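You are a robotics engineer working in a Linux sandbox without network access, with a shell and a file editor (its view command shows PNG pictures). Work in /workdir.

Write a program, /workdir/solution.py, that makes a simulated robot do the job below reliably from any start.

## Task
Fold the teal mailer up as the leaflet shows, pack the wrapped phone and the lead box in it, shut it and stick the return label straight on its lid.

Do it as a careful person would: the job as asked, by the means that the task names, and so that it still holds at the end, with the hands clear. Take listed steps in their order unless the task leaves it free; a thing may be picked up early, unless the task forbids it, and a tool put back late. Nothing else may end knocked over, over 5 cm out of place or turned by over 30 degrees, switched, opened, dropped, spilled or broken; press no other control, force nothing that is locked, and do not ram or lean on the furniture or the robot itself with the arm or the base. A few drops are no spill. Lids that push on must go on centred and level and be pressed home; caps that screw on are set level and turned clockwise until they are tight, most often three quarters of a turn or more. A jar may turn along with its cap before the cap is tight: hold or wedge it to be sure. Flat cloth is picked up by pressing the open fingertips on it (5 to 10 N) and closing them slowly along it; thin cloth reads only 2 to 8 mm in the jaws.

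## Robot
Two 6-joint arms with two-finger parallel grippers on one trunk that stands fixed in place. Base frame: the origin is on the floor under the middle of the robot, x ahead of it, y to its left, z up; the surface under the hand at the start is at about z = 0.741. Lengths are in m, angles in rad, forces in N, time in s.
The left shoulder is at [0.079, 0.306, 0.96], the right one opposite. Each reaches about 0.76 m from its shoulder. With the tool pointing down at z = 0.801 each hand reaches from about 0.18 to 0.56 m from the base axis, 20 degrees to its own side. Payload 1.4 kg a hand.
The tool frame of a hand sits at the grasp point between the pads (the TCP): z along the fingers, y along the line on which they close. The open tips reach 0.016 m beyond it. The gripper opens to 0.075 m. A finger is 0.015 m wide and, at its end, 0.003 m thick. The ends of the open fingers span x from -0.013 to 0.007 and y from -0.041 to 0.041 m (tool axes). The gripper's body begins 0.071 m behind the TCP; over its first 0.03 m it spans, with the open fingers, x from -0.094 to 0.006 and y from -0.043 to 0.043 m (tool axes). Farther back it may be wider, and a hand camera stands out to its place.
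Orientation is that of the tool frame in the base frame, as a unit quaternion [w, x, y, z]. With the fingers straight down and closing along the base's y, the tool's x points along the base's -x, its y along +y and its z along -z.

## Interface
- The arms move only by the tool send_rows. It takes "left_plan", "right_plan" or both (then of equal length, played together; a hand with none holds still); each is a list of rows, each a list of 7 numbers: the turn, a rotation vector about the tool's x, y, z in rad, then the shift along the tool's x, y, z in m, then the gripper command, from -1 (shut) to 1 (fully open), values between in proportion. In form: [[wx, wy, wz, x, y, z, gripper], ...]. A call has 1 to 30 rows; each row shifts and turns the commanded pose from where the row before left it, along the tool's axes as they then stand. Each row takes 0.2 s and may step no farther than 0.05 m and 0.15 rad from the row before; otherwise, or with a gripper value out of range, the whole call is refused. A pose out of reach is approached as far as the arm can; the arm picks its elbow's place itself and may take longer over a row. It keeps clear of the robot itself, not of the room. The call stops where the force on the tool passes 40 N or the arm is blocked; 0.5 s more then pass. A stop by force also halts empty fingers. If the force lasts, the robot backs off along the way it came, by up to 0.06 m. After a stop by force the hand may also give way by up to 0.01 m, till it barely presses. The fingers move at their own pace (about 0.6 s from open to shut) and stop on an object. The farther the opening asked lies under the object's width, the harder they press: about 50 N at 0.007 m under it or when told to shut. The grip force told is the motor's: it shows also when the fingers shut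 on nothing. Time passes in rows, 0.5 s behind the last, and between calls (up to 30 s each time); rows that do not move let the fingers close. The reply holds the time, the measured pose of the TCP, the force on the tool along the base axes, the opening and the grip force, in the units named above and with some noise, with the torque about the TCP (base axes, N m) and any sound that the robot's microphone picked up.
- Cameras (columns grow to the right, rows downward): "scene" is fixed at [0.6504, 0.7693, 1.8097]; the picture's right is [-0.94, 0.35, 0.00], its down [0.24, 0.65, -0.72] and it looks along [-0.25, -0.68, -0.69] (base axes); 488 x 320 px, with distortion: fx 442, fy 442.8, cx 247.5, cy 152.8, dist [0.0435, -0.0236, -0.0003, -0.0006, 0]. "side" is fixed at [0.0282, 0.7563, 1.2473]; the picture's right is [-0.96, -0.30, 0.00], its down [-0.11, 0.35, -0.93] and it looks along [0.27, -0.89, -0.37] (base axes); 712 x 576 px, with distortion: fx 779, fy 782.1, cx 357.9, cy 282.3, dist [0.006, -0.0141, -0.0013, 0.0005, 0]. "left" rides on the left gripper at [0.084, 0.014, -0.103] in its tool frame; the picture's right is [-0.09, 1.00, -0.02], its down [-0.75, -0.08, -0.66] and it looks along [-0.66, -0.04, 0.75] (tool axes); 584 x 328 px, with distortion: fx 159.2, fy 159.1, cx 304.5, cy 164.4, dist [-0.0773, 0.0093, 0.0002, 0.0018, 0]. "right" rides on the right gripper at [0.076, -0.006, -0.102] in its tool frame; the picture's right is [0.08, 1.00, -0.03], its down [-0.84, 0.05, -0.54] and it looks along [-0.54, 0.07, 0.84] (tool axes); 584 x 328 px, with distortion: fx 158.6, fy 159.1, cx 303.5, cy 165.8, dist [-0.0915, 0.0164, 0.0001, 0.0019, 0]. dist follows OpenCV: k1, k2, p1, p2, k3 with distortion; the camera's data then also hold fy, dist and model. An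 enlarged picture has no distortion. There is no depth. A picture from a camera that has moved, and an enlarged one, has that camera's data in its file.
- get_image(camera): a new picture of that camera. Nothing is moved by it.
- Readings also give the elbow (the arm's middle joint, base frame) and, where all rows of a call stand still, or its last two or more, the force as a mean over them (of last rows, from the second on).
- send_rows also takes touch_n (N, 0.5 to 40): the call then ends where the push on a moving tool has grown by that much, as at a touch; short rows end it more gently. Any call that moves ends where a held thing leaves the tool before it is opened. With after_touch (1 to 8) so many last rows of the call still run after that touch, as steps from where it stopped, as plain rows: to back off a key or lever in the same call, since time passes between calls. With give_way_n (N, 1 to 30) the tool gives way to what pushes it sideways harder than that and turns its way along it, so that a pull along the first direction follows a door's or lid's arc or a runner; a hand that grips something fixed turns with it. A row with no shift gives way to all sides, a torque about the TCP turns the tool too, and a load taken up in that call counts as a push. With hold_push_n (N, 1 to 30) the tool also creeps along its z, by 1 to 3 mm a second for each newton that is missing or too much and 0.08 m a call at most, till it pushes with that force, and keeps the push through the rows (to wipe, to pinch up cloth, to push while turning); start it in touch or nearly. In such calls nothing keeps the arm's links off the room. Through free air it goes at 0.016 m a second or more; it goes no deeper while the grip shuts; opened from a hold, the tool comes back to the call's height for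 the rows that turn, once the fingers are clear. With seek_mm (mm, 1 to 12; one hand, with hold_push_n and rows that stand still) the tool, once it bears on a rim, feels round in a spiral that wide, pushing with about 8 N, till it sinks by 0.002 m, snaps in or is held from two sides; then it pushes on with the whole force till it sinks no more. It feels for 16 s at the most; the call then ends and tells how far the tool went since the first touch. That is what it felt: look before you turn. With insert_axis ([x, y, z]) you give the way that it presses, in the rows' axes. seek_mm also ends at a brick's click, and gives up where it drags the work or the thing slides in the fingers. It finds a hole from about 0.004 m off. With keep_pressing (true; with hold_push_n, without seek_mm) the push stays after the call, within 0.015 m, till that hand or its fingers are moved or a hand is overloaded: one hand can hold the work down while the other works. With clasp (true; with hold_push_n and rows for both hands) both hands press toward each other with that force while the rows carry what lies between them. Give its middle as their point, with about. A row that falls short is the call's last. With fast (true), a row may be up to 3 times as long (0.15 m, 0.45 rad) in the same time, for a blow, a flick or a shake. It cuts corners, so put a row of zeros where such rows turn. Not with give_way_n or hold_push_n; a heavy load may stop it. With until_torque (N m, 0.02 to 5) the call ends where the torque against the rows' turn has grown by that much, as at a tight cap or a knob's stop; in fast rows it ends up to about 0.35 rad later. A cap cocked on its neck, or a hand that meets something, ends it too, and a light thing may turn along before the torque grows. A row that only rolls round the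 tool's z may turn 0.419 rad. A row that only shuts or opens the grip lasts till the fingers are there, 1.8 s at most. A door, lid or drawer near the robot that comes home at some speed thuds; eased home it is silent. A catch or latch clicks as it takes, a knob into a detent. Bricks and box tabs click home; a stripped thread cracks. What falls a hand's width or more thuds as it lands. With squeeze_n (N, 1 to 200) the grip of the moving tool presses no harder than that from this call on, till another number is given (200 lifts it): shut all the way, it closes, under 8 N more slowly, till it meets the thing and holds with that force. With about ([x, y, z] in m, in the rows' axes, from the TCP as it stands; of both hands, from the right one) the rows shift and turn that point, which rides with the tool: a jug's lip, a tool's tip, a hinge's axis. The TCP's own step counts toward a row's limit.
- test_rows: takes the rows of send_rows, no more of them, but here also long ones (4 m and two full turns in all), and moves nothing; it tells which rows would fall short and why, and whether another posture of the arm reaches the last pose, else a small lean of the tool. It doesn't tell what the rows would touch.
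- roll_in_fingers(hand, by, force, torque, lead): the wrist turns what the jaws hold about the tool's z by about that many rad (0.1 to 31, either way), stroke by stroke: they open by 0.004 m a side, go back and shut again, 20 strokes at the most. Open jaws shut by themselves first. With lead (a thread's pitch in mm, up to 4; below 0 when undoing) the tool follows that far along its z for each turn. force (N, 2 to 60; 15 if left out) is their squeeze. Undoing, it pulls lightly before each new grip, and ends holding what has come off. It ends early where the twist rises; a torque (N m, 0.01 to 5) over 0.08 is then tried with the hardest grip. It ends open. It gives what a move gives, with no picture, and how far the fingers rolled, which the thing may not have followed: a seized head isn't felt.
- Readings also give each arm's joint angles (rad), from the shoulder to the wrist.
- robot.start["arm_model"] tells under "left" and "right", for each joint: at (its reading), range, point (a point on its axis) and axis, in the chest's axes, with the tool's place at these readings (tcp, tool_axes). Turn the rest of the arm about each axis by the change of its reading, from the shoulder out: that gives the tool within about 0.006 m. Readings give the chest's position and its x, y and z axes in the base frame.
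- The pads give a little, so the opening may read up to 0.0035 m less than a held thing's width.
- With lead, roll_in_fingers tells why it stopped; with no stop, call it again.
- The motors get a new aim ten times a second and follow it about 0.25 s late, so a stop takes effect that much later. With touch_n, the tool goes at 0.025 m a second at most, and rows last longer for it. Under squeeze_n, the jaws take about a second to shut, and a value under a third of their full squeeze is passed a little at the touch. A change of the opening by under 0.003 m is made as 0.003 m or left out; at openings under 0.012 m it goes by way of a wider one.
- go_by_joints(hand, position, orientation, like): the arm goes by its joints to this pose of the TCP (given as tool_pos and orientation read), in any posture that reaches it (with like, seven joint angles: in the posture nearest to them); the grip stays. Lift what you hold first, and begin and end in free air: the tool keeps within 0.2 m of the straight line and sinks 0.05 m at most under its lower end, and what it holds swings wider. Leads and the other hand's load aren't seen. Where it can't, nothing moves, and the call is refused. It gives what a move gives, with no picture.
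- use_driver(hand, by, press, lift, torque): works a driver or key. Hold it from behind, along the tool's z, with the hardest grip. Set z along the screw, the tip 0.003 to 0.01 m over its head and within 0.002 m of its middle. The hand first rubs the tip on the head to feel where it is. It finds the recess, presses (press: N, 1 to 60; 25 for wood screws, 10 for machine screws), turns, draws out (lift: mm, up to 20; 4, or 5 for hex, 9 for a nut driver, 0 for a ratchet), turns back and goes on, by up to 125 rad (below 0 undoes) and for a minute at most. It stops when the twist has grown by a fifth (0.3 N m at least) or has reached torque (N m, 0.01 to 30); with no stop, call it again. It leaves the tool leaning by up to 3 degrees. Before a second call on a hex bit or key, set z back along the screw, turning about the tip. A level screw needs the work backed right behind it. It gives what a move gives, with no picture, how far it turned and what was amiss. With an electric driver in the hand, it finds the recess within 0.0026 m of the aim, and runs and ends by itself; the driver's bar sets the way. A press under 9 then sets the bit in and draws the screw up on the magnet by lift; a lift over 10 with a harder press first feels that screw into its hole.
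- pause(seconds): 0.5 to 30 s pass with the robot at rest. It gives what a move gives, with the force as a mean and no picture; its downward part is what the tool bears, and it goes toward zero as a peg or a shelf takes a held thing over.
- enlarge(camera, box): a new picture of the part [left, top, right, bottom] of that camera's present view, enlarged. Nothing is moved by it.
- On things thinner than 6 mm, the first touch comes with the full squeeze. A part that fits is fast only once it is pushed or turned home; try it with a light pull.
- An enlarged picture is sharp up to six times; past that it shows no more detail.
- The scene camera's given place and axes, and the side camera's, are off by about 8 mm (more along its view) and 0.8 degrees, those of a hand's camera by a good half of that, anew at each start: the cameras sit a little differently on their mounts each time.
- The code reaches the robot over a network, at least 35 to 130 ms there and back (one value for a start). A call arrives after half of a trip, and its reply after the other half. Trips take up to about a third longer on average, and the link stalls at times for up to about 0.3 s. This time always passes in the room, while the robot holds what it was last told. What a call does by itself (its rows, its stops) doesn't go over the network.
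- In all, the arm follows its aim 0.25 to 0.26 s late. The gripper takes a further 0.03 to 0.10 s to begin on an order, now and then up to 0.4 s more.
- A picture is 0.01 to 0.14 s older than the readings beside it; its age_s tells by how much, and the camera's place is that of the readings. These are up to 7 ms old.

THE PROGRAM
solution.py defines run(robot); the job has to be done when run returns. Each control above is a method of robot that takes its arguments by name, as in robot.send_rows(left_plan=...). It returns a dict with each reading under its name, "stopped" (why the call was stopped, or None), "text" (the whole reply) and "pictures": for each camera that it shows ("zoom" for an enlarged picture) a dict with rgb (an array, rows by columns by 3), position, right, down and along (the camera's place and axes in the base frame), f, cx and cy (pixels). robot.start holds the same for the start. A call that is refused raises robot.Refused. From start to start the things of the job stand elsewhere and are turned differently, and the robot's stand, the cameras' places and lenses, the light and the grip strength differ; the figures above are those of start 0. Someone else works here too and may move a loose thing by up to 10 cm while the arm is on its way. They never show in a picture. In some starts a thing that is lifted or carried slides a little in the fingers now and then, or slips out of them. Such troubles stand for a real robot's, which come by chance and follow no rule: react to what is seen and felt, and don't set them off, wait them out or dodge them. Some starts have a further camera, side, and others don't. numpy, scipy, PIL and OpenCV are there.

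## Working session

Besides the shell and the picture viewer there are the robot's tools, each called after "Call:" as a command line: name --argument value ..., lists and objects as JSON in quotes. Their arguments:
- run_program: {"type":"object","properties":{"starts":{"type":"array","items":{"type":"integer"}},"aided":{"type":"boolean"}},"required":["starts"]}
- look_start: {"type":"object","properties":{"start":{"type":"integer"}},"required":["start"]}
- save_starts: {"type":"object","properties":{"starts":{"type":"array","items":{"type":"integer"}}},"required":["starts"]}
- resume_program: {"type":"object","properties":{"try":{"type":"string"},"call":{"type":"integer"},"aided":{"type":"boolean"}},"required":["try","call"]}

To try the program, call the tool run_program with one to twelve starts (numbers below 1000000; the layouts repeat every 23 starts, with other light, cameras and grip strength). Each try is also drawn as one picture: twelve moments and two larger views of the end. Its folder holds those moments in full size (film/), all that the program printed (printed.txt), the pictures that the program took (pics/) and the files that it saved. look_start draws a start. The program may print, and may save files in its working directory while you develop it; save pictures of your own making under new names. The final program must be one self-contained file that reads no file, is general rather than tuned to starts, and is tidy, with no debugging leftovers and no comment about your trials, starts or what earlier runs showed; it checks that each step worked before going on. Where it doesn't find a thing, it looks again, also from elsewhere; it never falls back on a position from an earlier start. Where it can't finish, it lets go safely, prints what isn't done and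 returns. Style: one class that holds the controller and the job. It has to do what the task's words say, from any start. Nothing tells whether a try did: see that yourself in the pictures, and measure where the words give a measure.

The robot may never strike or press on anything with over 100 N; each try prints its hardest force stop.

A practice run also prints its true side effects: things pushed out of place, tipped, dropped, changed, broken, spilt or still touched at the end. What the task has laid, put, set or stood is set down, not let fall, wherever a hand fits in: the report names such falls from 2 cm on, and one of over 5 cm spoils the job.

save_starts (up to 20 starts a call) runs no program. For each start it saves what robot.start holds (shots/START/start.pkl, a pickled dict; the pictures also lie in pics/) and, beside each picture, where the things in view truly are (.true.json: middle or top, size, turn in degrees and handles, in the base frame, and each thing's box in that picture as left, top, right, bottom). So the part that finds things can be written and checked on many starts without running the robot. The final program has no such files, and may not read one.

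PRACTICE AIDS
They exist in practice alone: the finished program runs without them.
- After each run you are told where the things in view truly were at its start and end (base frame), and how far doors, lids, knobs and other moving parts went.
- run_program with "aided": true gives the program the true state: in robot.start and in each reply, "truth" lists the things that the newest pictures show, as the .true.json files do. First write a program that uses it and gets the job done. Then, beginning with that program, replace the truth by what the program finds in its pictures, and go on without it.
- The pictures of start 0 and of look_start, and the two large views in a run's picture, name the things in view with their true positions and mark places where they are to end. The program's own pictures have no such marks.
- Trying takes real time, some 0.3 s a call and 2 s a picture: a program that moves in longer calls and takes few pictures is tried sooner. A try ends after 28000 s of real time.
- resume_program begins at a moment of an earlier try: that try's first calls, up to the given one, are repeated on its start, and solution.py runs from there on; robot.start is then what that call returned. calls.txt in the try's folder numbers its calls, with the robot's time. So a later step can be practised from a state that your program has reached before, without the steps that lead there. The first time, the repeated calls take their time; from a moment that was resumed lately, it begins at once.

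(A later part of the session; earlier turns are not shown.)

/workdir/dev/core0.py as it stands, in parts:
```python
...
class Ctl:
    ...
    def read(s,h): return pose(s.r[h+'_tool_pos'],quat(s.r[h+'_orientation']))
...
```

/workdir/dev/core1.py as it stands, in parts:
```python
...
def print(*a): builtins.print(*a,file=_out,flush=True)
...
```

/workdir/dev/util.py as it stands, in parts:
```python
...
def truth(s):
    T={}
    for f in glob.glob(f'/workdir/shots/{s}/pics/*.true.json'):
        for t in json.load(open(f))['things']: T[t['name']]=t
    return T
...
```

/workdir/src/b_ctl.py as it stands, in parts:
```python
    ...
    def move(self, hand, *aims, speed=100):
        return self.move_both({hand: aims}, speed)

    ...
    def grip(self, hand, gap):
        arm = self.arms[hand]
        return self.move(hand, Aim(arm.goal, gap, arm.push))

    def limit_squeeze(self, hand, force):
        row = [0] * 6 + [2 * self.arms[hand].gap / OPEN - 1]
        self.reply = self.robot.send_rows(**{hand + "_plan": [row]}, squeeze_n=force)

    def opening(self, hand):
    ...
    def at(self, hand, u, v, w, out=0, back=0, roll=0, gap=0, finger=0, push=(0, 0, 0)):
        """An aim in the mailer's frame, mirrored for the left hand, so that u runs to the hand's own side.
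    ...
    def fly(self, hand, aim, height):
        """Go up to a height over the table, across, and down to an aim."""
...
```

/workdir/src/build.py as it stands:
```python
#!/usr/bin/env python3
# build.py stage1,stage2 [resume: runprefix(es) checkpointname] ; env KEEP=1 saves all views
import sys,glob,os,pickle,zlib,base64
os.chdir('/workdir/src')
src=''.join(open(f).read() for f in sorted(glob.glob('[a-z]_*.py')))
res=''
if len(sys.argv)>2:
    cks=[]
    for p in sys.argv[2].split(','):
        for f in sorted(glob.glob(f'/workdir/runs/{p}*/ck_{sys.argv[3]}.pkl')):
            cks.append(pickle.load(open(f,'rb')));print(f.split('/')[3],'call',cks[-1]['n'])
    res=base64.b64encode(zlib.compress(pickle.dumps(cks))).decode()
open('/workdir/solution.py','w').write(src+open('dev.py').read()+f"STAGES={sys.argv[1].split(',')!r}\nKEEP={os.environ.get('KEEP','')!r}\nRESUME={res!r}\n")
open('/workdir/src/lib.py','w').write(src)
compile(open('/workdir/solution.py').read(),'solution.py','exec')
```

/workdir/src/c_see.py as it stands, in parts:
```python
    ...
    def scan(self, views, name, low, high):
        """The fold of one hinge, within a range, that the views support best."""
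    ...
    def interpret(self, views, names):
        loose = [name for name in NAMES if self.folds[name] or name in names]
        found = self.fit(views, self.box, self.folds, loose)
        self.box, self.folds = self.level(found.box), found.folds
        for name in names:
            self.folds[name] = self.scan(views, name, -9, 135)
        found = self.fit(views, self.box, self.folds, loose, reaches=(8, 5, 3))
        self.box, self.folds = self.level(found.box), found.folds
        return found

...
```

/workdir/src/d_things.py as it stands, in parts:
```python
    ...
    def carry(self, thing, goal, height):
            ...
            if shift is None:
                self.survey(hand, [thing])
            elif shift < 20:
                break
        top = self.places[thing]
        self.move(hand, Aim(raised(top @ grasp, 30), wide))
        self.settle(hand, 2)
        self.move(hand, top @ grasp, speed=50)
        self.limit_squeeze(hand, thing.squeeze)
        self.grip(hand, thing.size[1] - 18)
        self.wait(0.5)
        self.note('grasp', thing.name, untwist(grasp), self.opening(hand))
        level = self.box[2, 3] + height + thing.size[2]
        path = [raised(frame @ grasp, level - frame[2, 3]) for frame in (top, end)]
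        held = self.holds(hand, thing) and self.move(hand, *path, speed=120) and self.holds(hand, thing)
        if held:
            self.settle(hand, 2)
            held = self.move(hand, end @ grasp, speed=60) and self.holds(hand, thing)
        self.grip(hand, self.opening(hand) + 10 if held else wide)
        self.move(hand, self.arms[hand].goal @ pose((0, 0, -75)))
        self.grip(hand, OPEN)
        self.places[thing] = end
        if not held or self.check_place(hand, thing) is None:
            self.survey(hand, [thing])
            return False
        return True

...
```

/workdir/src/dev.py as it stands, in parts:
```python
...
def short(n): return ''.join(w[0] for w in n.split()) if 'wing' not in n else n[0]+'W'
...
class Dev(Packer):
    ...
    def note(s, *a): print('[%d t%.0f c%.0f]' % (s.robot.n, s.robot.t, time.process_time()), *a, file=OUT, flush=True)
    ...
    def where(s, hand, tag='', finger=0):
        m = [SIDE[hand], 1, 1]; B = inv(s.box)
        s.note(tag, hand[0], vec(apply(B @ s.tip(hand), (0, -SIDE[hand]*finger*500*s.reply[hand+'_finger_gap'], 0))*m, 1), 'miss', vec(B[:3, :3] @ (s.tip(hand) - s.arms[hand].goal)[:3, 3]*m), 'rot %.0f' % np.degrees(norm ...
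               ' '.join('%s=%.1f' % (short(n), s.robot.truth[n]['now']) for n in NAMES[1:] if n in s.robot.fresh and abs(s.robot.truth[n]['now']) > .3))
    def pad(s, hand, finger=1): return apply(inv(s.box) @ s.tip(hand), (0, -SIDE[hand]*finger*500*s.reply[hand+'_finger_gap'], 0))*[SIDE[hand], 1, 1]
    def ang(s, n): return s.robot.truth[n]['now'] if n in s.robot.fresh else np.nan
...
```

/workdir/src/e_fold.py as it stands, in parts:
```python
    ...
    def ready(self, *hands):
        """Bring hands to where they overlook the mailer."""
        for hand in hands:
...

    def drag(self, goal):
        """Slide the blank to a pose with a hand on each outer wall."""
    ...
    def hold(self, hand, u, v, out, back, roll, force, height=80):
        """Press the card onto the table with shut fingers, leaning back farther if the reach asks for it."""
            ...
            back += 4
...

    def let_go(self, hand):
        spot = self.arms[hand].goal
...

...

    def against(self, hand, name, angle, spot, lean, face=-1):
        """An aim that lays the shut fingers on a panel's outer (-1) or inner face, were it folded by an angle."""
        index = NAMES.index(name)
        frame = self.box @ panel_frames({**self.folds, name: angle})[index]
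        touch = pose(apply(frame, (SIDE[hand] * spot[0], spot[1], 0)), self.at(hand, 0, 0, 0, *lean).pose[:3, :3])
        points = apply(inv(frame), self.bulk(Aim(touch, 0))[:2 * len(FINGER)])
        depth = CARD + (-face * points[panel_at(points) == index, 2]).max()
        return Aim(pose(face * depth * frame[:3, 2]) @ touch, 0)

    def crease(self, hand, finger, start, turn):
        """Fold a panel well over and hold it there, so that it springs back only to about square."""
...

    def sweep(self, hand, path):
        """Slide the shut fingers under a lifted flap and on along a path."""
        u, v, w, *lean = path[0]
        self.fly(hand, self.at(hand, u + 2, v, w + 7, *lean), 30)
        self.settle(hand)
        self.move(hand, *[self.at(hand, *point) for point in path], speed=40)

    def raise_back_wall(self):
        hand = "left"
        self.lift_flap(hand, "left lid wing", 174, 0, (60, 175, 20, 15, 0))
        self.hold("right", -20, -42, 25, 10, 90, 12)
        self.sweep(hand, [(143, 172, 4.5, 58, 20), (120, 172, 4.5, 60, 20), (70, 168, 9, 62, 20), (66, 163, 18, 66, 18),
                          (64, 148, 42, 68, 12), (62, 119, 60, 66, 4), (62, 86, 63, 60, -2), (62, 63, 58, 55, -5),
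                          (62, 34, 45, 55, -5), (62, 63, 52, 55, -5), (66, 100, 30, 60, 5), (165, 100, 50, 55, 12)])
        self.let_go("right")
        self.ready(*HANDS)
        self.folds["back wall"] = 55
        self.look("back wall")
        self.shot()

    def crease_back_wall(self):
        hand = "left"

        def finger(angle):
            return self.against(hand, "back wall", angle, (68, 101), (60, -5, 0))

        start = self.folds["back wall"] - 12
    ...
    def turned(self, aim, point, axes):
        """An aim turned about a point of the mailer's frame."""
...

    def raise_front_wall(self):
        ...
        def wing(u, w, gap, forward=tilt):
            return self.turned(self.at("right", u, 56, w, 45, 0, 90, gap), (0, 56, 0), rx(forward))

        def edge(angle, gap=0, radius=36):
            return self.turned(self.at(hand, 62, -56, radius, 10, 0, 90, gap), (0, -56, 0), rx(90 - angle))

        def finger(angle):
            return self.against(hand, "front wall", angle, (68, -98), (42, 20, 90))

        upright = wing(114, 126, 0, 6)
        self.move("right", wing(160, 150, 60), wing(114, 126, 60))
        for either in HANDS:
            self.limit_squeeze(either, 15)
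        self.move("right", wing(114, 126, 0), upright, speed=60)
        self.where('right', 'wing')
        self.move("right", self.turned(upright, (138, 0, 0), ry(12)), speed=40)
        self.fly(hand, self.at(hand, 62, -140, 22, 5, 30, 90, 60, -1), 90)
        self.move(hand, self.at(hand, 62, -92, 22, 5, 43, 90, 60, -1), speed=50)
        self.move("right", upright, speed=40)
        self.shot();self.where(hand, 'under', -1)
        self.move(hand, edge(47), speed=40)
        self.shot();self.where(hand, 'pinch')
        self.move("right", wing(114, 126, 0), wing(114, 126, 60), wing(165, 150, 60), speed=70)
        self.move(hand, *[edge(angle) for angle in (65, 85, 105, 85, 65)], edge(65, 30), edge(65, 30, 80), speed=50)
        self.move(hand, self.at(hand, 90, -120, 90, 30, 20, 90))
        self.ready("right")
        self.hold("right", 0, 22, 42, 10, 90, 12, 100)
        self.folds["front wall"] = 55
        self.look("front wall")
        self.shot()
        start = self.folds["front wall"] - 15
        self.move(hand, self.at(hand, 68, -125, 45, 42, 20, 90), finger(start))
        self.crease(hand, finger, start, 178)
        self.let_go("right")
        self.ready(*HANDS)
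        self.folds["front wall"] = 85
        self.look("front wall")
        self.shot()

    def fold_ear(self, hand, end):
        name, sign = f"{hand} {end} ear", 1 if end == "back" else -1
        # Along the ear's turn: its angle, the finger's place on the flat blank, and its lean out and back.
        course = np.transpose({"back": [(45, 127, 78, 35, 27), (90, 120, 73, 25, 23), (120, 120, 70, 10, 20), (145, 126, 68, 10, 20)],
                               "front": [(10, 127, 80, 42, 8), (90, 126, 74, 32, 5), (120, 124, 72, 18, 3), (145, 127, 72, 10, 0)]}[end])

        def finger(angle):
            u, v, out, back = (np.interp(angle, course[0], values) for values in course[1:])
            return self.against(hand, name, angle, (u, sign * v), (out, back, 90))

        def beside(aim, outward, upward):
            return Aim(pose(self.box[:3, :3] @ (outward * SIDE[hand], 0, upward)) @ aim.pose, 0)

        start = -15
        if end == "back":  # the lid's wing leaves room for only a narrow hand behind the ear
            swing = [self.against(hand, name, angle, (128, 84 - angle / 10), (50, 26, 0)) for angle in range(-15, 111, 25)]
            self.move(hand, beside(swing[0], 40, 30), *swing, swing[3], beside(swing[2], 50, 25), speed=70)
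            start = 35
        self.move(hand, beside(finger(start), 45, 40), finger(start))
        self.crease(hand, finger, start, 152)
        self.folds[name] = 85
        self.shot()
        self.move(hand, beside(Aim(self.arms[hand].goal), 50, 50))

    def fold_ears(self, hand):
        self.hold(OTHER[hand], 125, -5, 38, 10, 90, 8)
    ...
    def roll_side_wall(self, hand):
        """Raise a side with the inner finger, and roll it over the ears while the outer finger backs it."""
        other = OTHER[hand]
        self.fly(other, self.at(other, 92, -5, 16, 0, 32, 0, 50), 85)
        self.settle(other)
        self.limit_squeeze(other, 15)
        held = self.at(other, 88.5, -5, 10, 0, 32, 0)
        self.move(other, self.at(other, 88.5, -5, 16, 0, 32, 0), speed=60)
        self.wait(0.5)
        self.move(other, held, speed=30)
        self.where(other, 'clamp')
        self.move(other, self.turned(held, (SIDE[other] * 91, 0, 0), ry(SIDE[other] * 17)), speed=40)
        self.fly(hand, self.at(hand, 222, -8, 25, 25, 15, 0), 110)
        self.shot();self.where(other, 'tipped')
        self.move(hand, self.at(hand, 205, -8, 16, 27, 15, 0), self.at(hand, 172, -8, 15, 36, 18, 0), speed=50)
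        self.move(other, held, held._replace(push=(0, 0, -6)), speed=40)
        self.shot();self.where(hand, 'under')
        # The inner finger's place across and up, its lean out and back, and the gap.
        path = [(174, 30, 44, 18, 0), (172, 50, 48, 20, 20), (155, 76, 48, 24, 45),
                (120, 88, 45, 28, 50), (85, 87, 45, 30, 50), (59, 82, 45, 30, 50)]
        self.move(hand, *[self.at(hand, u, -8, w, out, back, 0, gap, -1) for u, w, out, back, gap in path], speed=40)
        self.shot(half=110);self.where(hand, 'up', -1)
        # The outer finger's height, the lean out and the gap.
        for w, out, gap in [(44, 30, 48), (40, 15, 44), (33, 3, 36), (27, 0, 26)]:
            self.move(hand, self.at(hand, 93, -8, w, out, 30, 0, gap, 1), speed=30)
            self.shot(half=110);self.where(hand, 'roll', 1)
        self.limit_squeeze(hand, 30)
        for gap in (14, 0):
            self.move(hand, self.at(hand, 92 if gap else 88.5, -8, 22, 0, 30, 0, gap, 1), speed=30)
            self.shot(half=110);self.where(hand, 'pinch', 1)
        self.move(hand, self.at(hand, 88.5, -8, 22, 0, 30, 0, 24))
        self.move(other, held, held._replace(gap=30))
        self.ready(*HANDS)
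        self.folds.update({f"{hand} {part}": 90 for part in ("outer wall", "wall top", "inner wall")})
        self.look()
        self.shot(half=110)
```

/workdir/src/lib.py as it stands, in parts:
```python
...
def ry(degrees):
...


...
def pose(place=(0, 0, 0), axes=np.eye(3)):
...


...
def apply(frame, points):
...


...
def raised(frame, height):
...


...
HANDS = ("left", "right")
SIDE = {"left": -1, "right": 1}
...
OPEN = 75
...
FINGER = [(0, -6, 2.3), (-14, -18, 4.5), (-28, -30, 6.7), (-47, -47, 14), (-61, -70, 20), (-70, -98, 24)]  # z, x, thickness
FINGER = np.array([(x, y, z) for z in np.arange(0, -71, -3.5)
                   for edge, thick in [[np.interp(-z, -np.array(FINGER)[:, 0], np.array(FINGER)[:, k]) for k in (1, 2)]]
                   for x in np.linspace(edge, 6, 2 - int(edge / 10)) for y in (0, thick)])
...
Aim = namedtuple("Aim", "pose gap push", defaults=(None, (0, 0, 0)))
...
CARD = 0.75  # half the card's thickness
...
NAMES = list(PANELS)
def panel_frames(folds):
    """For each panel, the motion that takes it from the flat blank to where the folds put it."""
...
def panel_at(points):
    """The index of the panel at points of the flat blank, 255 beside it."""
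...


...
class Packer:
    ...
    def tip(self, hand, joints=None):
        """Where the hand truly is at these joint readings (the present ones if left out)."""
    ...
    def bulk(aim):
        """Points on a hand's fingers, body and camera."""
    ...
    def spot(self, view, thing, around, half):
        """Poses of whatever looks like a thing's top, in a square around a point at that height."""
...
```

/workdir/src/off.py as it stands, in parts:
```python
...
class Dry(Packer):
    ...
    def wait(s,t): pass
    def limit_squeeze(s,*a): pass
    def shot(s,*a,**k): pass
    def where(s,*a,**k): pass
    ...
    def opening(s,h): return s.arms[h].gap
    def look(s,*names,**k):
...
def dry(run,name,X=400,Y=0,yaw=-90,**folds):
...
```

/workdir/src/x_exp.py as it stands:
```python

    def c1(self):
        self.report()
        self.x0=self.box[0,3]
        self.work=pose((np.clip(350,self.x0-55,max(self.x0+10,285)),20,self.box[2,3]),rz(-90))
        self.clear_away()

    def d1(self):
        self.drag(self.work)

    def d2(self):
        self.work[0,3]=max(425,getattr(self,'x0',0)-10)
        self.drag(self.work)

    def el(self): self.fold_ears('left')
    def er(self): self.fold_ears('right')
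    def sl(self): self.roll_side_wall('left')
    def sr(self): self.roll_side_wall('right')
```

View /workdir/view/a.png

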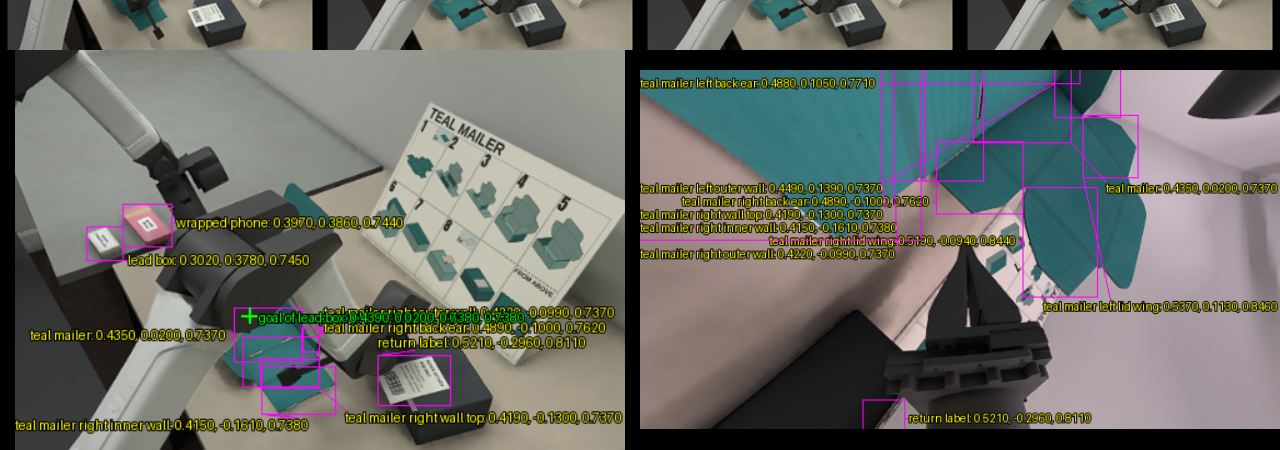

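```bash
cd /workdir/src; python3 - <<'E'
import re
s=open('b_ctl.py').read()
s=s.replace('''    def limit_squeeze(self, hand, force):
        row = [0] * 6 + [2 * self.arms[hand].gap / OPEN - 1]
        self.reply = self.robot.send_rows(**{hand + "_plan": [row]}, squeeze_n=force)
''','''    def squeeze(self, hand, force, gap=0):
        """Close the fingers with a limited force; the opening that is left."""
        self.arms[hand].gap = gap
        self.reply = self.robot.send_rows(**{hand + "_plan": [[0] * 6 + [2 * gap / OPEN - 1]] * 2}, squeeze_n=force)
        return self.opening(hand)

    def release(self, hand, gap):
        self.squeeze(hand, 200, gap)
''')
open('b_ctl.py','w').write(s)
s=open('d_things.py').read()
s=s.replace('''        self.limit_squeeze(hand, thing.squeeze)
        self.grip(hand, thing.size[1] - 18)
''','''        self.squeeze(hand, thing.squeeze, thing.size[1] - 18)
''').replace("self.grip(hand, self.opening(hand) + 10 if held else wide)","self.release(hand, min(OPEN, self.opening(hand) + 10 if held else wide))")
open('d_things.py','w').write(s)
s=open('off.py').read()
s=s.replace("    def limit_squeeze(s,*a): pass\n","    def squeeze(s,h,f,gap=0):\n        s.arms[h].gap=gap;return 1.8\n")
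open('off.py','w').write(s)
s=open('e_fold.py').read()
a=s.index('        upright = wing(114');b=s.index('        self.let_go("right")\n        self.ready(*HANDS)\n        self.folds["front wall"] = 85')
s=s[:a]+'''        upright = wing(114, 126, 0, 6)
        self.move("right", wing(160, 150, 60), wing(114, 126, 60), wing(114, 126, 13))
        self.squeeze("right", 15)
        self.move("right", upright, self.turned(upright, (138, 0, 0), ry(12)), speed=40)
        self.where('right', 'wing')
        self.fly(hand, self.at(hand, 62, -140, 22, 5, 30, 90, 60, -1), 90)
        self.move(hand, self.at(hand, 62, -92, 22, 5, 43, 90, 60, -1), speed=50)
        self.move("right", upright, speed=40)
        self.move(hand, edge(47, 13), speed=40)
        self.squeeze(hand, 15)
        self.shot();self.where(hand, 'pinch')
        self.move("right", wing(114, 126, 0), speed=50)
        self.release("right", 60)
        self.move("right", wing(165, 150, 60), speed=70)
        self.move(hand, *[edge(angle) for angle in (65, 85, 105, 85, 65)], speed=50)
        self.release(hand, 30)
        self.move(hand, edge(65, 30, 80), self.at(hand, 90, -120, 90, 30, 20, 90))
        self.ready(*HANDS)
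        self.folds["front wall"] = 50
        self.look("front wall")
        self.hold("right", 0, 22, 42, 10, 90, 12, 100)
        start = self.folds["front wall"] - 18
        self.move(hand, self.at(hand, 90, -125, 90, 42, 20, 90), self.at(hand, 68, -125, 35, 42, 20, 90), finger(start))
        self.shot();self.where(hand, 'start')
        self.crease(hand, finger, start, 178)
'''+s[b:]
s=s.replace('''        self.limit_squeeze(other, 15)
        held = self.at(other, 88.5, -5, 10, 0, 32, 0)
        self.move(other, self.at(other, 88.5, -5, 16, 0, 32, 0), speed=60)
        self.wait(0.5)
''','''        held = self.at(other, 88.5, -5, 10, 0, 32, 0)
        self.move(other, self.at(other, 88.5, -5, 16, 0, 32, 0, 13), speed=60)
        self.squeeze(other, 15)
''').replace('''        self.limit_squeeze(hand, 30)
        for gap in (14, 0):
            self.move(hand, self.at(hand, 92 if gap else 88.5, -8, 22, 0, 30, 0, gap, 1), speed=30)
            self.shot(half=110);self.where(hand, 'pinch', 1)
        self.move(hand, self.at(hand, 88.5, -8, 22, 0, 30, 0, 24))
        self.move(other, held, held._replace(gap=30))
''','''        self.move(hand, self.at(hand, 88.5, -8, 22, 0, 30, 0, 14), speed=30)
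        self.shot(half=110);self.where(hand, 'pinch', 1)
        self.squeeze(hand, 30)
        self.shot(half=110);self.where(hand, 'pinch', 1)
        self.release(hand, 24)
        self.move(other, held)
        self.release(other, 30)
''')
s=s.replace('''        self.shot()
        self.move(hand, beside(Aim(self.arms[hand].goal), 50, 50))
''','''        self.shot();self.where(hand, 'back')
        self.move(hand, beside(Aim(self.arms[hand].goal), 50, 50))
        self.shot();self.where(hand, 'off')
''')
open('e_fold.py','w').write(s)
s=open('x_exp.py').read()
s=s.replace("        self.drag(self.work)\n\n    def el","        self.work[1,3]=70\n        self.drag(self.work)\n\n    def el")
open('x_exp.py','w').write(s)
E
./build.py d2,crease_back_wall,raise_front_wall,el,er,sl 043_start14 raise_back_wall
/workdir/dev/T <<'E' | grep -E "REACH|OTHER|ARMS|table|^[a-z]"
j=dry('043_start14','d1',430,70,-92,bw=49,lW=15)
for f,a in (('crease_back_wall',()),('raise_front_wall',()),('fold_ears',('left',)),('fold_ears',('right',)),('roll_side_wall',('left',)),('roll_side_wall',('right',))):
    print(f,a);getattr(j,f)(*a)
E
```

```text
043_start14 call 142
crease_back_wall ()
  l [ 68 102  13] 37 REACH14 f/bw0 f/lbe-1 f/lW-7 b/lW-8 [ 87. 109.]
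  l [68 92 30] 57 REACH12 f/bw1 f/lbe2 f/lW-4 b/lW-7 [ 87. 114.]
  l [68 11  4] 178 table7 f/b2 f/bw1 [69. 95.]
  l [68 79 40] 71 REACH7 f/bw1 f/l2 f/lbe2 f/lW1 b/lW-2 [ 81. 112.]
  l [68 97 25] 50 REACH13 f/bw1 f/lbe1 f/lW-6 b/lW-8 [ 87. 112.]
  l [165  90  70] REACH6 
  l [165  90  90] REACH4 
raise_front_wall ()
  l [ 68 -17  17] 163 f/fw2 OTHER21 [73. 99.]
  l [ 68 -19  21] 157 f/fw2 OTHER24 [73. 99.]
fold_ears ('left',)
fold_ears ('right',)
roll_side_wall ('left',)
roll_side_wall ('right',)
```

Call:
resume_program --try "043_start14" --call 142 --aided true

```text
start 14: the program ran to its end; ended at 499 s after 149 calls; force stops 0; side effects: none; picture: runs/049_start14/film.png
truly, at the start (base frame, m): teal mailer middle [0.36, -0.04, 0.737], turned -100.0 degrees; wrapped phone middle [0.601, 0.161, 0.744], turned -140.0 degrees; teal mailer inside top [0.364, -0.041, 0.738], turned -100.0 degrees; lead box middle [0.392, 0.243, 0.745], turned -154.0 degrees; return label middle [0.521, -0.296, 0.811], turned -110.0 degrees; teal mailer left front ear middle [0.297, 0.085, 0.737], turned to -0.0 degrees (shut 90.0, open 0.0); teal mailer right outer wall middle [0.339, -0.159, 0.737], turned to -0.0 degrees (shut 90.0, open 0.0); teal mailer right front ear middle [0.258, -0.137, 0.737], turned to -0.0 degrees (shut 90.0, open 0.0); teal mailer left wall top middle [0.386, 0.109, 0.737], turned to 0.0 degrees (shut 90.0, open 0.0); teal mailer right wall top middle [0.334, -0.189, 0.737], turned to 0.0 degrees (shut 90.0, open 0.0); teal mailer left outer wall middle [0.381, 0.078, 0.737], turned to -0.0 degrees (shut 90.0, open 0.0); teal mailer left inner wall middle [0.391, 0.139, 0.737], turned to 0.0 degrees (shut 90.0,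 open 0.0); teal mailer front wall middle [0.277, -0.026, 0.737], turned to 0.0 degrees (shut 90.0, open 0.0); teal mailer right inner wall middle [0.329, -0.22, 0.737], turned to 0.0 degrees (shut 90.0, open 0.0); teal mailer right back ear middle [0.423, -0.166, 0.737], turned to 0.0 degrees (shut 90.0, open 0.0); teal mailer back wall middle [0.444, -0.055, 0.737], turned to -0.0 degrees (shut 90.0, open 0.0)
truly, at the end (base frame, m): teal mailer middle [0.433, 0.066, 0.737], turned -92.0 degrees; wrapped phone middle [0.397, 0.386, 0.744], turned -90.0 degrees; teal mailer inside top [0.437, 0.065, 0.738], turned -92.0 degrees; lead box middle [0.302, 0.378, 0.745], turned -90.0 degrees; return label middle [0.521, -0.296, 0.811], turned -110.0 degrees; teal mailer right front ear middle [0.357, -0.041, 0.762], turned to -30.7 degrees (shut 90.0, open 0.0); teal mailer right inner wall middle [0.426, -0.116, 0.738], turned to 1.1 degrees (shut 90.0, open 0.0); teal mailer right wall top middle [0.427, -0.086, 0.737], turned to 1.1 degrees (shut 90.0, open 0.0); teal mailer left front ear middle [0.367, 0.179, 0.763], turned to -27.4 degrees (shut 90.0, open 0.0); teal mailer left inner wall middle [0.44, 0.248, 0.737], turned to 0.3 degrees (shut 90.0, open 0.0); teal mailer left wall top middle [0.439, 0.217, 0.737], turned to 0.7 degrees (shut 90.0, open 0.0); teal mailer right outer wall middle [0.429, -0.054, 0.737], turned to 0.0 degrees (shut 90.0, open 0.0); teal mailer right back ear middle [0.475, -0.026, 0.772], turned to 85.8 degrees (shut 90.0, open 0.0); teal mailer left lid wing middle [0.537, 0.165, 0.843], turned to 15.0 degrees (shut 90.0, open 0.0); teal mailer left back ear middle [0.482, 0.155, 0.772], turned to 84.4 degrees (shut 90.0, open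 0.0); teal mailer left outer wall middle [0.438, 0.186, 0.737], turned to 0.0 degrees (shut 90.0, open 0.0)
truly, parts that move: teal mailer left front ear turns from 90 (shut) to 0 (open) degrees: -0 at the start, -53.9 to -0 on the way, -27.4 at the end; teal mailer right outer wall turns from 90 (shut) to 0 (open) degrees: -0 at the start, -0 to 2 on the way, 0 at the end; teal mailer right front ear turns from 90 (shut) to 0 (open) degrees: -0 at the start, -60.9 to 1.2 on the way, -30.7 at the end; teal mailer left wall top turns from 90 (shut) to 0 (open) degrees: 0 at the start, 0 to 0.7 on the way, 0.7 at the end; teal mailer right wall top turns from 90 (shut) to 0 (open) degrees: 0 at the start, 0 to 6.6 on the way, 1.1 at the end; teal mailer left outer wall turns from 90 (shut) to 0 (open) degrees: -0 at the start, -0.1 to 1.4 on the way, 0 at the end; teal mailer left inner wall turns from 90 (shut) to 0 (open) degrees: 0 at the start, 0 to 0.3 on the way, 0.3 at the end; teal mailer front wall turns from 90 (shut) to 0 (open) degrees: 0 at the start, -2.8 to 158.2 on the way, 83.2 at the end
```

```bash
cd /workdir; rm -f view/a.png; dev/L 90 5 290
```

```text
# 049_start14
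[151 t232 c1] look 562 0.76 [427.  64.] -91.6 err [1. 1.] 0.4 tilt 0 bw=43 lW=20
[152 t233 c1] == checkpoint d2 call 152
[158 t253 c1] over 178 l (67.6,30.2,26.6) miss (-0,19,22) rot 5 F (3,3,6) gap 0.0 fw=1.0 bw=143.6 l=-2.8 tf=-1.3 lbe=-11.8 lW=13.1
[165 t267 c2] look 561 0.76 [425.  65.] -91.4 err [-1.  1.] 0.6 tilt 0 bw=81 lW=14(15)
[166 t268 c2] == checkpoint crease_back_wall call 166
[169 t278 c2] wing r (139.6,42.3,128.5) miss (-1,-1,1) rot 1 F (-0,3,1) gap 1.6 l=3.5 tf=-1.2 lbe=-0.8 lW=14.9 rbe=-0.7 rW=-2.8 row=2.0
[175 t288 c2] pinch l (65.1,-83.0,23.2) miss (3,-2,-3) rot 2 F (-2,-1,1) gap 5.7 fw=28.6 l=1.6 tf=-1.2 rbe=-1.0 rW=-5.2 row=0.5 rwt=1.2 riw=1.3
[185 t309 c2] look 474 0.64 [438.  63.] -92.0 err [-0.  1.] 0.0 tilt 0 fw=47 bw=76 lW=14(15)
[189 t318 c3] start l (67.9,-107.4,4.1) miss (-0,-3,5) rot 2 F (9,-10,22) gap 0.0 fw=46.8 bw=75.6 lbe=-0.6 low=0.4 lwt=0.7 rfe=1.2 rbe=-0.9 rwt=1.2
[192 t327 c3] over 178 l (62.8,-35.0,12.6) miss (-5,-21,6) rot 7 F (5,-11,15) gap 0.0 fw=158.2 bw=75.6 lfe=-53.9 lbe=-0.6 lwt=0.7 rfe=-60.9 rbe=-0.9
[198 t338 c3] look 493 0.64 [439.  63.] -91.8 err [-0.  1.] 0.2 tilt 0 fw=88 bw=76 lfe=0(-27) lW=11(15) rfe=0(-30)
[200 t340 c3] == checkpoint raise_front_wall call 200
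[204 t345 c3] look 412 0.64 [439.  65.] -92.2 err [-0.  1.] -0.2 tilt 0 fw=88 bw=76 lfe=0(-27) lW=15(15) rfe=0(-30)
[210 t367 c3] over 152 l (63.5,37.7,16.3) miss (6,-0,-1) rot 1 F (2,-3,1) gap 0.0 bw=78.0 lfe=-26.9 lbe=147.7 lW=15.0 lwt=0.7 rfe=-30.2 rbe=-0.9 rwt=1.1 riw=1.2
[212 t370 c3] back l (128.1,45.1,24.0) miss (0,-1,-1) rot 1 F (-1,1,1) gap 0.0 lfe=-26.9 lbe=84.4 lW=15.0 lwt=0.7 rfe=-30.2 rbe=-0.9 rwt=1.1 riw=1.2
[214 t372 c3] off l (178.3,48.7,74.9) miss (0,3,0) rot 0 F (-1,0,-3) gap 0.0 lbe=84.4 lW=15.0 lwt=0.7 rfe=-30.2 rbe=-0.9 rW=-0.7 rwt=1.1 riw=1.2
[218 t383 c4] over 152 l (61.9,-27.1,18.0) miss (2,1,1) rot 0 F (3,-3,1) gap 0.0 fw=82.0 bw=66.3 lfe=-27.4 lbe=84.4 lwt=0.7 rfe=-30.2 rbe=-0.9 rwt=1.1 riw=1.2
[220 t387 c4] back l (120.2,-33.3,19.5) miss (1,-1,-2) rot 1 F (-0,3,-1) gap 0.0 fw=82.0 lfe=-27.4 lbe=84.4 lwt=0.7 rfe=-30.2 rbe=-0.9 rwt=1.1 riw=1.2
[222 t388 c4] off l (169.9,-29.9,73.5) miss (1,3,2) rot 0 F (-0,1,-2) gap 0.0 lfe=-27.4 lbe=84.4 lwt=0.7 rfe=-30.2 rbe=-0.9 rW=-0.7 rwt=1.1 riw=1.2
[227 t396 c4] look 412 0.68 [439.  64.] -92.0 err [-0.  1.] -0.0 tilt 0 fw=81 bw=66 lfe=-26(-27) lbe=83(84) lW=16(15) rfe=0(-30)
[228 t398 c4] == checkpoint el call 228
[232 t402 c4] look 357 0.70 [440.  64.] -92.1 err [1. 1.] -0.1 tilt 0 fw=79(82) bw=66 lfe=-26(-27) lbe=81(84) lW=16(15) rfe=0(-30)
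[238 t425 c5] over 152 r (58.9,37.8,20.7) miss (1,-3,1) rot 1 F (4,-3,2) gap 0.0 bw=73.7 lfe=-27.4 lbe=84.4 lwt=0.7 rbe=150.0 rW=-0.7 rwt=1.1
[240 t428 c5] back r (133.1,49.9,21.8) miss (1,-3,-3) rot 1 F (-1,0,0) gap 0.0 lfe=-27.4 lbe=84.4 lwt=0.7 rfe=-30.2 rbe=85.8 rW=-0.7 rwt=1.1 riw=1.2
[242 t430 c5] off r (181.4,51.8,71.3) miss (-0,-1,-4) rot 0 F (-2,2,-2) gap 0.0 lfe=-27.4 lbe=84.4 lW=15.0 lwt=0.7 rbe=85.8 rW=-0.7 rwt=1.1 riw=1.2
[246 t441 c5] over 152 r (57.8,-36.1,22.8) miss (-1,-2,2) rot 0 F (4,-4,1) gap 0.0 fw=81.8 bw=65.0 lfe=-27.4 lbe=84.4 lwt=0.7 rfe=-33.8 rbe=85.8 rwt=1.1
[248 t444 c5] back r (122.0,-41.2,18.9) miss (2,-3,-6) rot 1 F (-1,2,-1) gap 0.0 fw=81.8 lfe=-27.4 lbe=84.4 lwt=0.7 rfe=-33.8 rbe=85.8 rwt=1.1 riw=1.2
[250 t446 c5] off r (170.8,-41.1,70.4) miss (0,-3,-5) rot 1 F (-2,2,-1) gap 0.0 lfe=-27.4 lbe=84.4 lW=15.0 lwt=0.7 rfe=-33.8 rbe=85.8 rwt=1.1 riw=1.2
[255 t454 c5] look 380 0.59 [437.  65.] -92.0 err [-2.  2.] -0.0 tilt 0 fw=81 bw=65 lfe=-26(-27) lbe=83(84) lW=15(15) rfe=90(-31) rbe=90(86)
[256 t455 c5] == checkpoint er call 256
[262 t464 c5] clamp r (90.7,-6.8,9.9) miss (2,-2,-0) rot 1 F (0,-0,2) gap 0.0 fw=81.8 bw=65.0 lfe=-27.4 lW=15.0 lwt=0.7 rfe=-31.3 rbe=85.8 rwt=1.1 riw=1.2
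[265 t468 c5] tipped r (92.1,-7.4,5.8) miss (1,-2,-4) rot 1 F (-2,3,-2) gap 0.0 fw=83.2 bw=65.0 lfe=-27.4 lwt=0.7 rfe=-30.7 rbe=85.8 rwt=1.1 riw=1.2
[268 t473 c6] under l (173.0,-6.4,14.8) miss (1,2,-0) rot 0 F (0,1,2) gap 0.0 fw=83.2 lfe=-27.4 lbe=84.4 lwt=0.7 rfe=-30.7 rbe=85.8 rwt=1.1 riw=1.2
[270 t478 c6] up l (59.7,-7.0,80.7) miss (1,1,-2) rot 1 F (2,0,2) gap 51.2 fw=83.2 lfe=-27.4 lbe=84.4 lwt=0.7 rfe=-30.7 rbe=85.8 rwt=1.1 riw=1.2
[272 t480 c6] roll l (93.7,-4.4,43.2) miss (1,4,-1) rot 0 F (0,-0,-3) gap 48.1 fw=83.2 lfe=-27.4 lbe=84.4 lwt=0.7 rfe=-30.7 rbe=85.8 rwt=1.1 riw=1.2
[274 t482 c6] roll l (95.1,-5.3,38.5) miss (2,3,-1) rot 0 F (1,-3,1) gap 45.0 fw=83.2 lfe=-27.4 lbe=84.4 lwt=0.7 rfe=-30.7 rbe=85.8 rwt=1.1 riw=1.2
[276 t484 c6] roll l (93.4,-4.9,33.4) miss (1,3,0) rot 1 F (1,-3,1) gap 35.1 fw=83.2 lfe=-27.4 lbe=84.4 lwt=0.7 rfe=-30.7 rbe=85.8 rwt=1.1 riw=1.2
[278 t486 c6] roll l (95.5,-7.0,27.4) miss (2,1,0) rot 1 F (2,-1,2) gap 26.0 fw=83.2 lfe=-27.4 lbe=84.4 lwt=0.7 rfe=-30.7 rbe=85.8 rwt=1.1 riw=1.2
[280 t487 c6] pinch l (95.4,-8.9,19.5) miss (-0,-1,-2) rot 1 F (-0,0,2) gap 14.0 fw=83.2 lfe=-27.4 lbe=84.4 lwt=0.7 rfe=-30.7 rbe=85.8 rwt=1.1 riw=1.1
[282 t488 c6] pinch l (88.2,-8.5,19.4) miss (-0,-0,-3) rot 1 F (-1,-1,2) gap 0.0 fw=83.2 lfe=-27.4 lbe=84.4 lwt=0.7 rfe=-30.7 rbe=85.8 rwt=1.1 riw=1.1
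[289 t498 c6] look 334 0.44 [438.  64.] -92.3 err [-0.  1.] -0.3 tilt 0 fw=82 bw=64 lfe=-26(-27) lbe=84(84) lW=16(15) low=88(0) lwt=95(1) liw=96(0) rfe=91(-31) rbe=90(86)
[291 t499 c6] == checkpoint sl call 291
```

View /workdir/view/a.png

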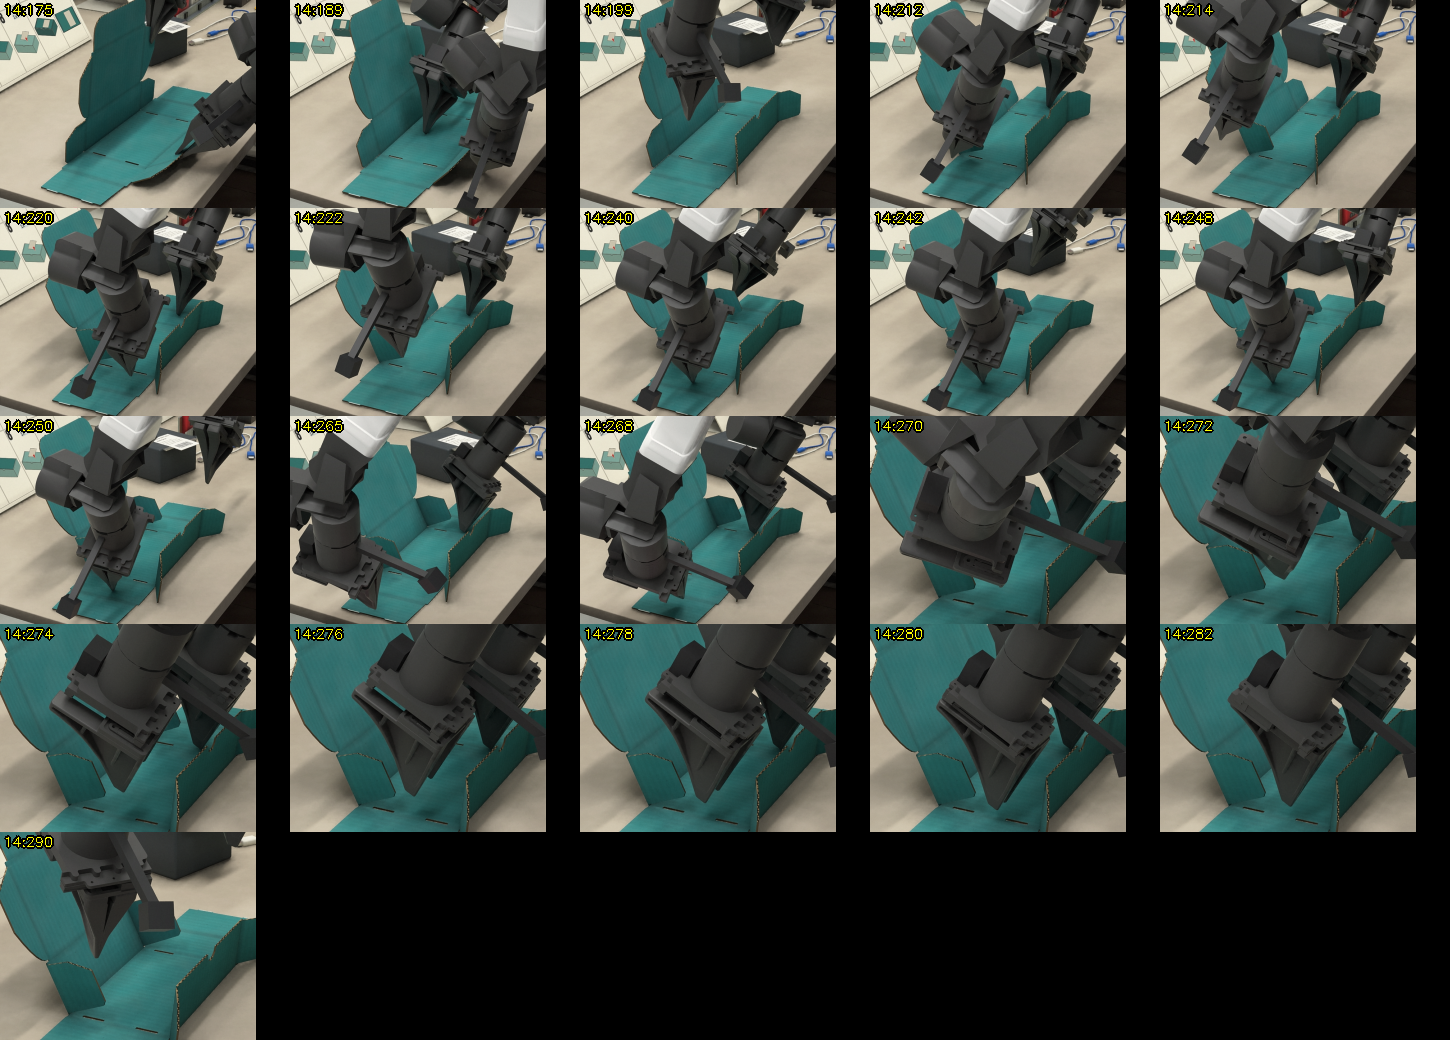

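```bash
cd /workdir/src; python3 - <<'E'
s=open('e_fold.py').read()
a=s.index('    def against(');b=s.index('    def sweep(')
s=s[:a]+'''    def overlap(self, touch, name, angle):
        """How far shut fingers would sink into a panel's outer face, were it folded by an angle, and that way."""
        index = NAMES.index(name)
        frame = self.box @ panel_frames({**self.folds, name: angle})[index]
        points = apply(inv(frame), self.bulk(Aim(touch, 0))[:2 * len(FINGER)])
        return CARD + points[panel_at(points) == index, 2].max(initial=-99), frame[:3, 2]

    def against(self, hand, name, angle, spot, lean):
        """An aim that lays the shut fingers on a panel's outer face, were it folded by an angle."""
        frame = self.box @ panel_frames({**self.folds, name: angle})[NAMES.index(name)]
        touch = pose(apply(frame, (SIDE[hand] * spot[0], spot[1], 0)), self.at(hand, 0, 0, 0, *lean).pose[:3, :3])
        depth, inward = self.overlap(touch, name, angle)
        touch = pose(-depth * inward) @ touch
        return Aim(raised(touch, max(0, self.box[2, 3] + 6 - touch[2, 3])), 0)

    def crease(self, hand, name, finger, start, turn):
        """Fold a panel well over and hold it there, so that it springs back only to about square."""
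        self.move(hand, *[finger(angle) for angle in np.linspace(start, turn, 8)], speed=50)
        aim = turn
        for _ in range(4):
            angles = np.arange(turn + 5, turn - 40, -1)
            felt = next((angle for angle in angles if self.overlap(self.tip(hand), name, angle)[0] > 0), turn - 40)
            self.shot(save=False);self.note(name, 'aim', aim, 'felt', felt, 'true', self.ang(name))
            if felt > turn - 2 or aim > turn + 28:
                break
            aim += min(1.3 * (turn - felt), 14)
            self.move(hand, finger(aim), speed=50)
        self.wait(3)
        self.shot(save=False);self.where(hand, 'over %.0f' % turn)

'''+s[b:]
s=s.replace('''        self.crease(hand, finger, start, 178)
        self.move(hand, self.at(hand, 165, 90, 70, 55))
''','''        self.crease(hand, "back wall", finger, start, 144)
        self.move(hand, *[finger(angle) for angle in range(140, 50, -20)], self.at(hand, 165, 90, 70, 55), speed=60)
''')
s=s.replace('''        start = self.folds["front wall"] - 18
''','''        start = self.folds["front wall"] - 12
''')
s=s.replace('''        self.shot();self.where(hand, 'start')
        self.crease(hand, finger, start, 178)
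''','''        self.crease(hand, "front wall", finger, start, 144)
        self.move(hand, *[finger(angle) for angle in range(140, 50, -20)], speed=60)
''')
s=s.replace("(68, -98), (42, 20, 90))","(68, -np.interp(angle, (45, 90), (106, 100))), (42, 20, 90))")
s=s.replace('''        def finger(angle):
            u, v, out, back = (np.interp(angle, course[0], values) for values in course[1:])
''','''        def finger(angle, least=0):
            u, v, out, back = (np.interp(max(angle, least), course[0], values) for values in course[1:])
''')
s=s.replace('''        start = -15
''','''        start = self.folds[name] - 15
''')
s=s.replace('''        self.crease(hand, finger, start, 152)
        self.folds[name] = 85
        self.shot();self.where(hand, 'back')
        self.move(hand, beside(Aim(self.arms[hand].goal), 50, 50))
        self.shot();self.where(hand, 'off')
''','''        self.crease(hand, name, finger, start, 152)
        self.move(hand, *[finger(angle, 145) for angle in (140, 120, 100, 80)], beside(finger(70, 120), 15, 5), speed=60)
        self.move(hand, beside(finger(70), 50, 50))
        self.folds[name] = 85
''')
s=s.replace('''        self.look("front wall")
        self.shot()

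    def fold_ear(''','''        self.look("front wall", "left front ear", "right front ear")
        self.shot()

    def fold_ear(''')
open('e_fold.py','w').write(s)
s=open('c_see.py').read()
s=s.replace("self.scan(views, name, -9, 135)","self.scan(views, name, self.folds[name] - 50, self.folds[name] + 40)")
open('c_see.py','w').write(s)
s=open('dev.py').read()
s=s.replace("abs(s.robot.truth[n]['now']) > .3))","abs(s.robot.truth[n]['now']) > 2))").replace("'%s=%.1f' % (short(n), s.robot.truth[n]['now'])","'%s=%.0f' % (short(n), s.robot.truth[n]['now'])")
open('dev.py','w').write(s)
E
./build.py raise_front_wall,crease_back_wall,el,er,sl 049_start14 crease_back_wall
/workdir/dev/T <<'E' | grep -E "REACH|OTHER|ARMS|table|^[a-z]|W|/l[0-9-]|bw"
j=dry('043_start14','d1',438,64,-92,bw=82,fw=83,lW=15)
for f,a in (('fold_ears',('left',)),('fold_ears',('right',))):
    print(f,a);getattr(j,f)(*a)
E
```

```text
049_start14 call 166
fold_ears ('left',)
  l [77 21 22] 110 f/lbe1 b/lW7 [134.  72.]
fold_ears ('right',)
```

Call:
resume_program --try "049_start14" --call 166 --aided true

```text
start 14: the program ran to its end; ended at 543 s after 152 calls; force stops 0; side effects: none; picture: runs/050_start14/film.png
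truly, at the start (base frame, m): teal mailer middle [0.36, -0.04, 0.737], turned -100.0 degrees; wrapped phone middle [0.601, 0.161, 0.744], turned -140.0 degrees; teal mailer inside top [0.364, -0.041, 0.738], turned -100.0 degrees; lead box middle [0.392, 0.243, 0.745], turned -154.0 degrees; return label middle [0.521, -0.296, 0.811], turned -110.0 degrees; teal mailer left front ear middle [0.297, 0.085, 0.737], turned to -0.0 degrees (shut 90.0, open 0.0); teal mailer right outer wall middle [0.339, -0.159, 0.737], turned to -0.0 degrees (shut 90.0, open 0.0); teal mailer right front ear middle [0.258, -0.137, 0.737], turned to -0.0 degrees (shut 90.0, open 0.0); teal mailer left wall top middle [0.386, 0.109, 0.737], turned to 0.0 degrees (shut 90.0, open 0.0); teal mailer right wall top middle [0.334, -0.189, 0.737], turned to 0.0 degrees (shut 90.0, open 0.0); teal mailer left outer wall middle [0.381, 0.078, 0.737], turned to -0.0 degrees (shut 90.0, open 0.0); teal mailer left inner wall middle [0.391, 0.139, 0.737], turned to 0.0 degrees (shut 90.0, open 0.0); teal mailer front wall middle [0.277, -0.026, 0.737], turned to 0.0 degrees (shut 90.0, open 0.0); teal mailer right inner wall middle [0.329, -0.22, 0.737], turned to 0.0 degrees (shut 90.0, open 0.0); teal mailer right back ear middle [0.423, -0.166, 0.737], turned to 0.0 degrees (shut 90.0, open 0.0); teal mailer back wall middle [0.444, -0.055, 0.737], turned to -0.0 degrees (shut 90.0, open 0.0)
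truly, at the end (base frame, m): teal mailer middle [0.45, 0.042, 0.737], turned -106.0 degrees; wrapped phone middle [0.397, 0.386, 0.744], turned -90.0 degrees; teal mailer inside top [0.454, 0.041, 0.738], turned -106.0 degrees; lead box middle [0.302, 0.378, 0.745], turned -90.0 degrees; return label middle [0.521, -0.296, 0.811], turned -110.0 degrees; teal mailer right front ear middle [0.39, -0.032, 0.768], turned to 91.2 degrees (shut 90.0, open 0.0); teal mailer left inner wall middle [0.492, 0.187, 0.771], turned to 1.4 degrees (shut 90.0, open 0.0); teal mailer right back ear middle [0.467, -0.056, 0.771], turned to 87.2 degrees (shut 90.0, open 0.0); teal mailer right lid wing middle [0.517, -0.086, 0.842], turned to -0.7 degrees (shut 90.0, open 0.0); teal mailer right wall top middle [0.408, -0.103, 0.738], turned to 1.0 degrees (shut 90.0, open 0.0); teal mailer right outer wall middle [0.417, -0.073, 0.737], turned to 0.9 degrees (shut 90.0, open 0.0); teal mailer right inner wall middle [0.399, -0.133, 0.739], turned to 1.0 degrees (shut 90.0, open 0.0); teal mailer left front ear middle [0.425, 0.167, 0.764], turned to 6.3 degrees (shut 90.0, open 0.0); teal mailer left wall top middle [0.491, 0.185, 0.74], turned to 85.0 degrees (shut 90.0, open 0.0); teal mailer left outer wall middle [0.483, 0.157, 0.737], turned to 0.8 degrees (shut 90.0, open 0.0); teal mailer left back ear middle [0.517, 0.117, 0.771], turned to 84.7 degrees (shut 90.0, open 0.0)
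truly, parts that move: teal mailer left front ear turns from 90 (shut) to 0 (open) degrees: -0 at the start, -11.5 to 9.3 on the way, 6.3 at the end; teal mailer right outer wall turns from 90 (shut) to 0 (open) degrees: -0 at the start, -1.8 to 15.1 on the way, 0.9 at the end; teal mailer right front ear turns from 90 (shut) to 0 (open) degrees: -0 at the start, -11.5 to 158.9 on the way, 91.2 at the end; teal mailer left wall top turns from 90 (shut) to 0 (open) degrees: 0 at the start, -1.1 to 145.9 on the way, 85 at the end; teal mailer right wall top turns from 90 (shut) to 0 (open) degrees: 0 at the start, 0 to 6.1 on the way, 1 at the end; teal mailer left outer wall turns from 90 (shut) to 0 (open) degrees: -0 at the start, -1 to 3.5 on the way, 0.8 at the end; teal mailer left inner wall turns from 90 (shut) to 0 (open) degrees: 0 at the start, -1.1 to 13.7 on the way, 1.4 at the end; teal mailer front wall turns from 90 (shut) to 0 (open) degrees: 0 at the start, -1.9 to 143.4 on the way, 80.7 at the end
```

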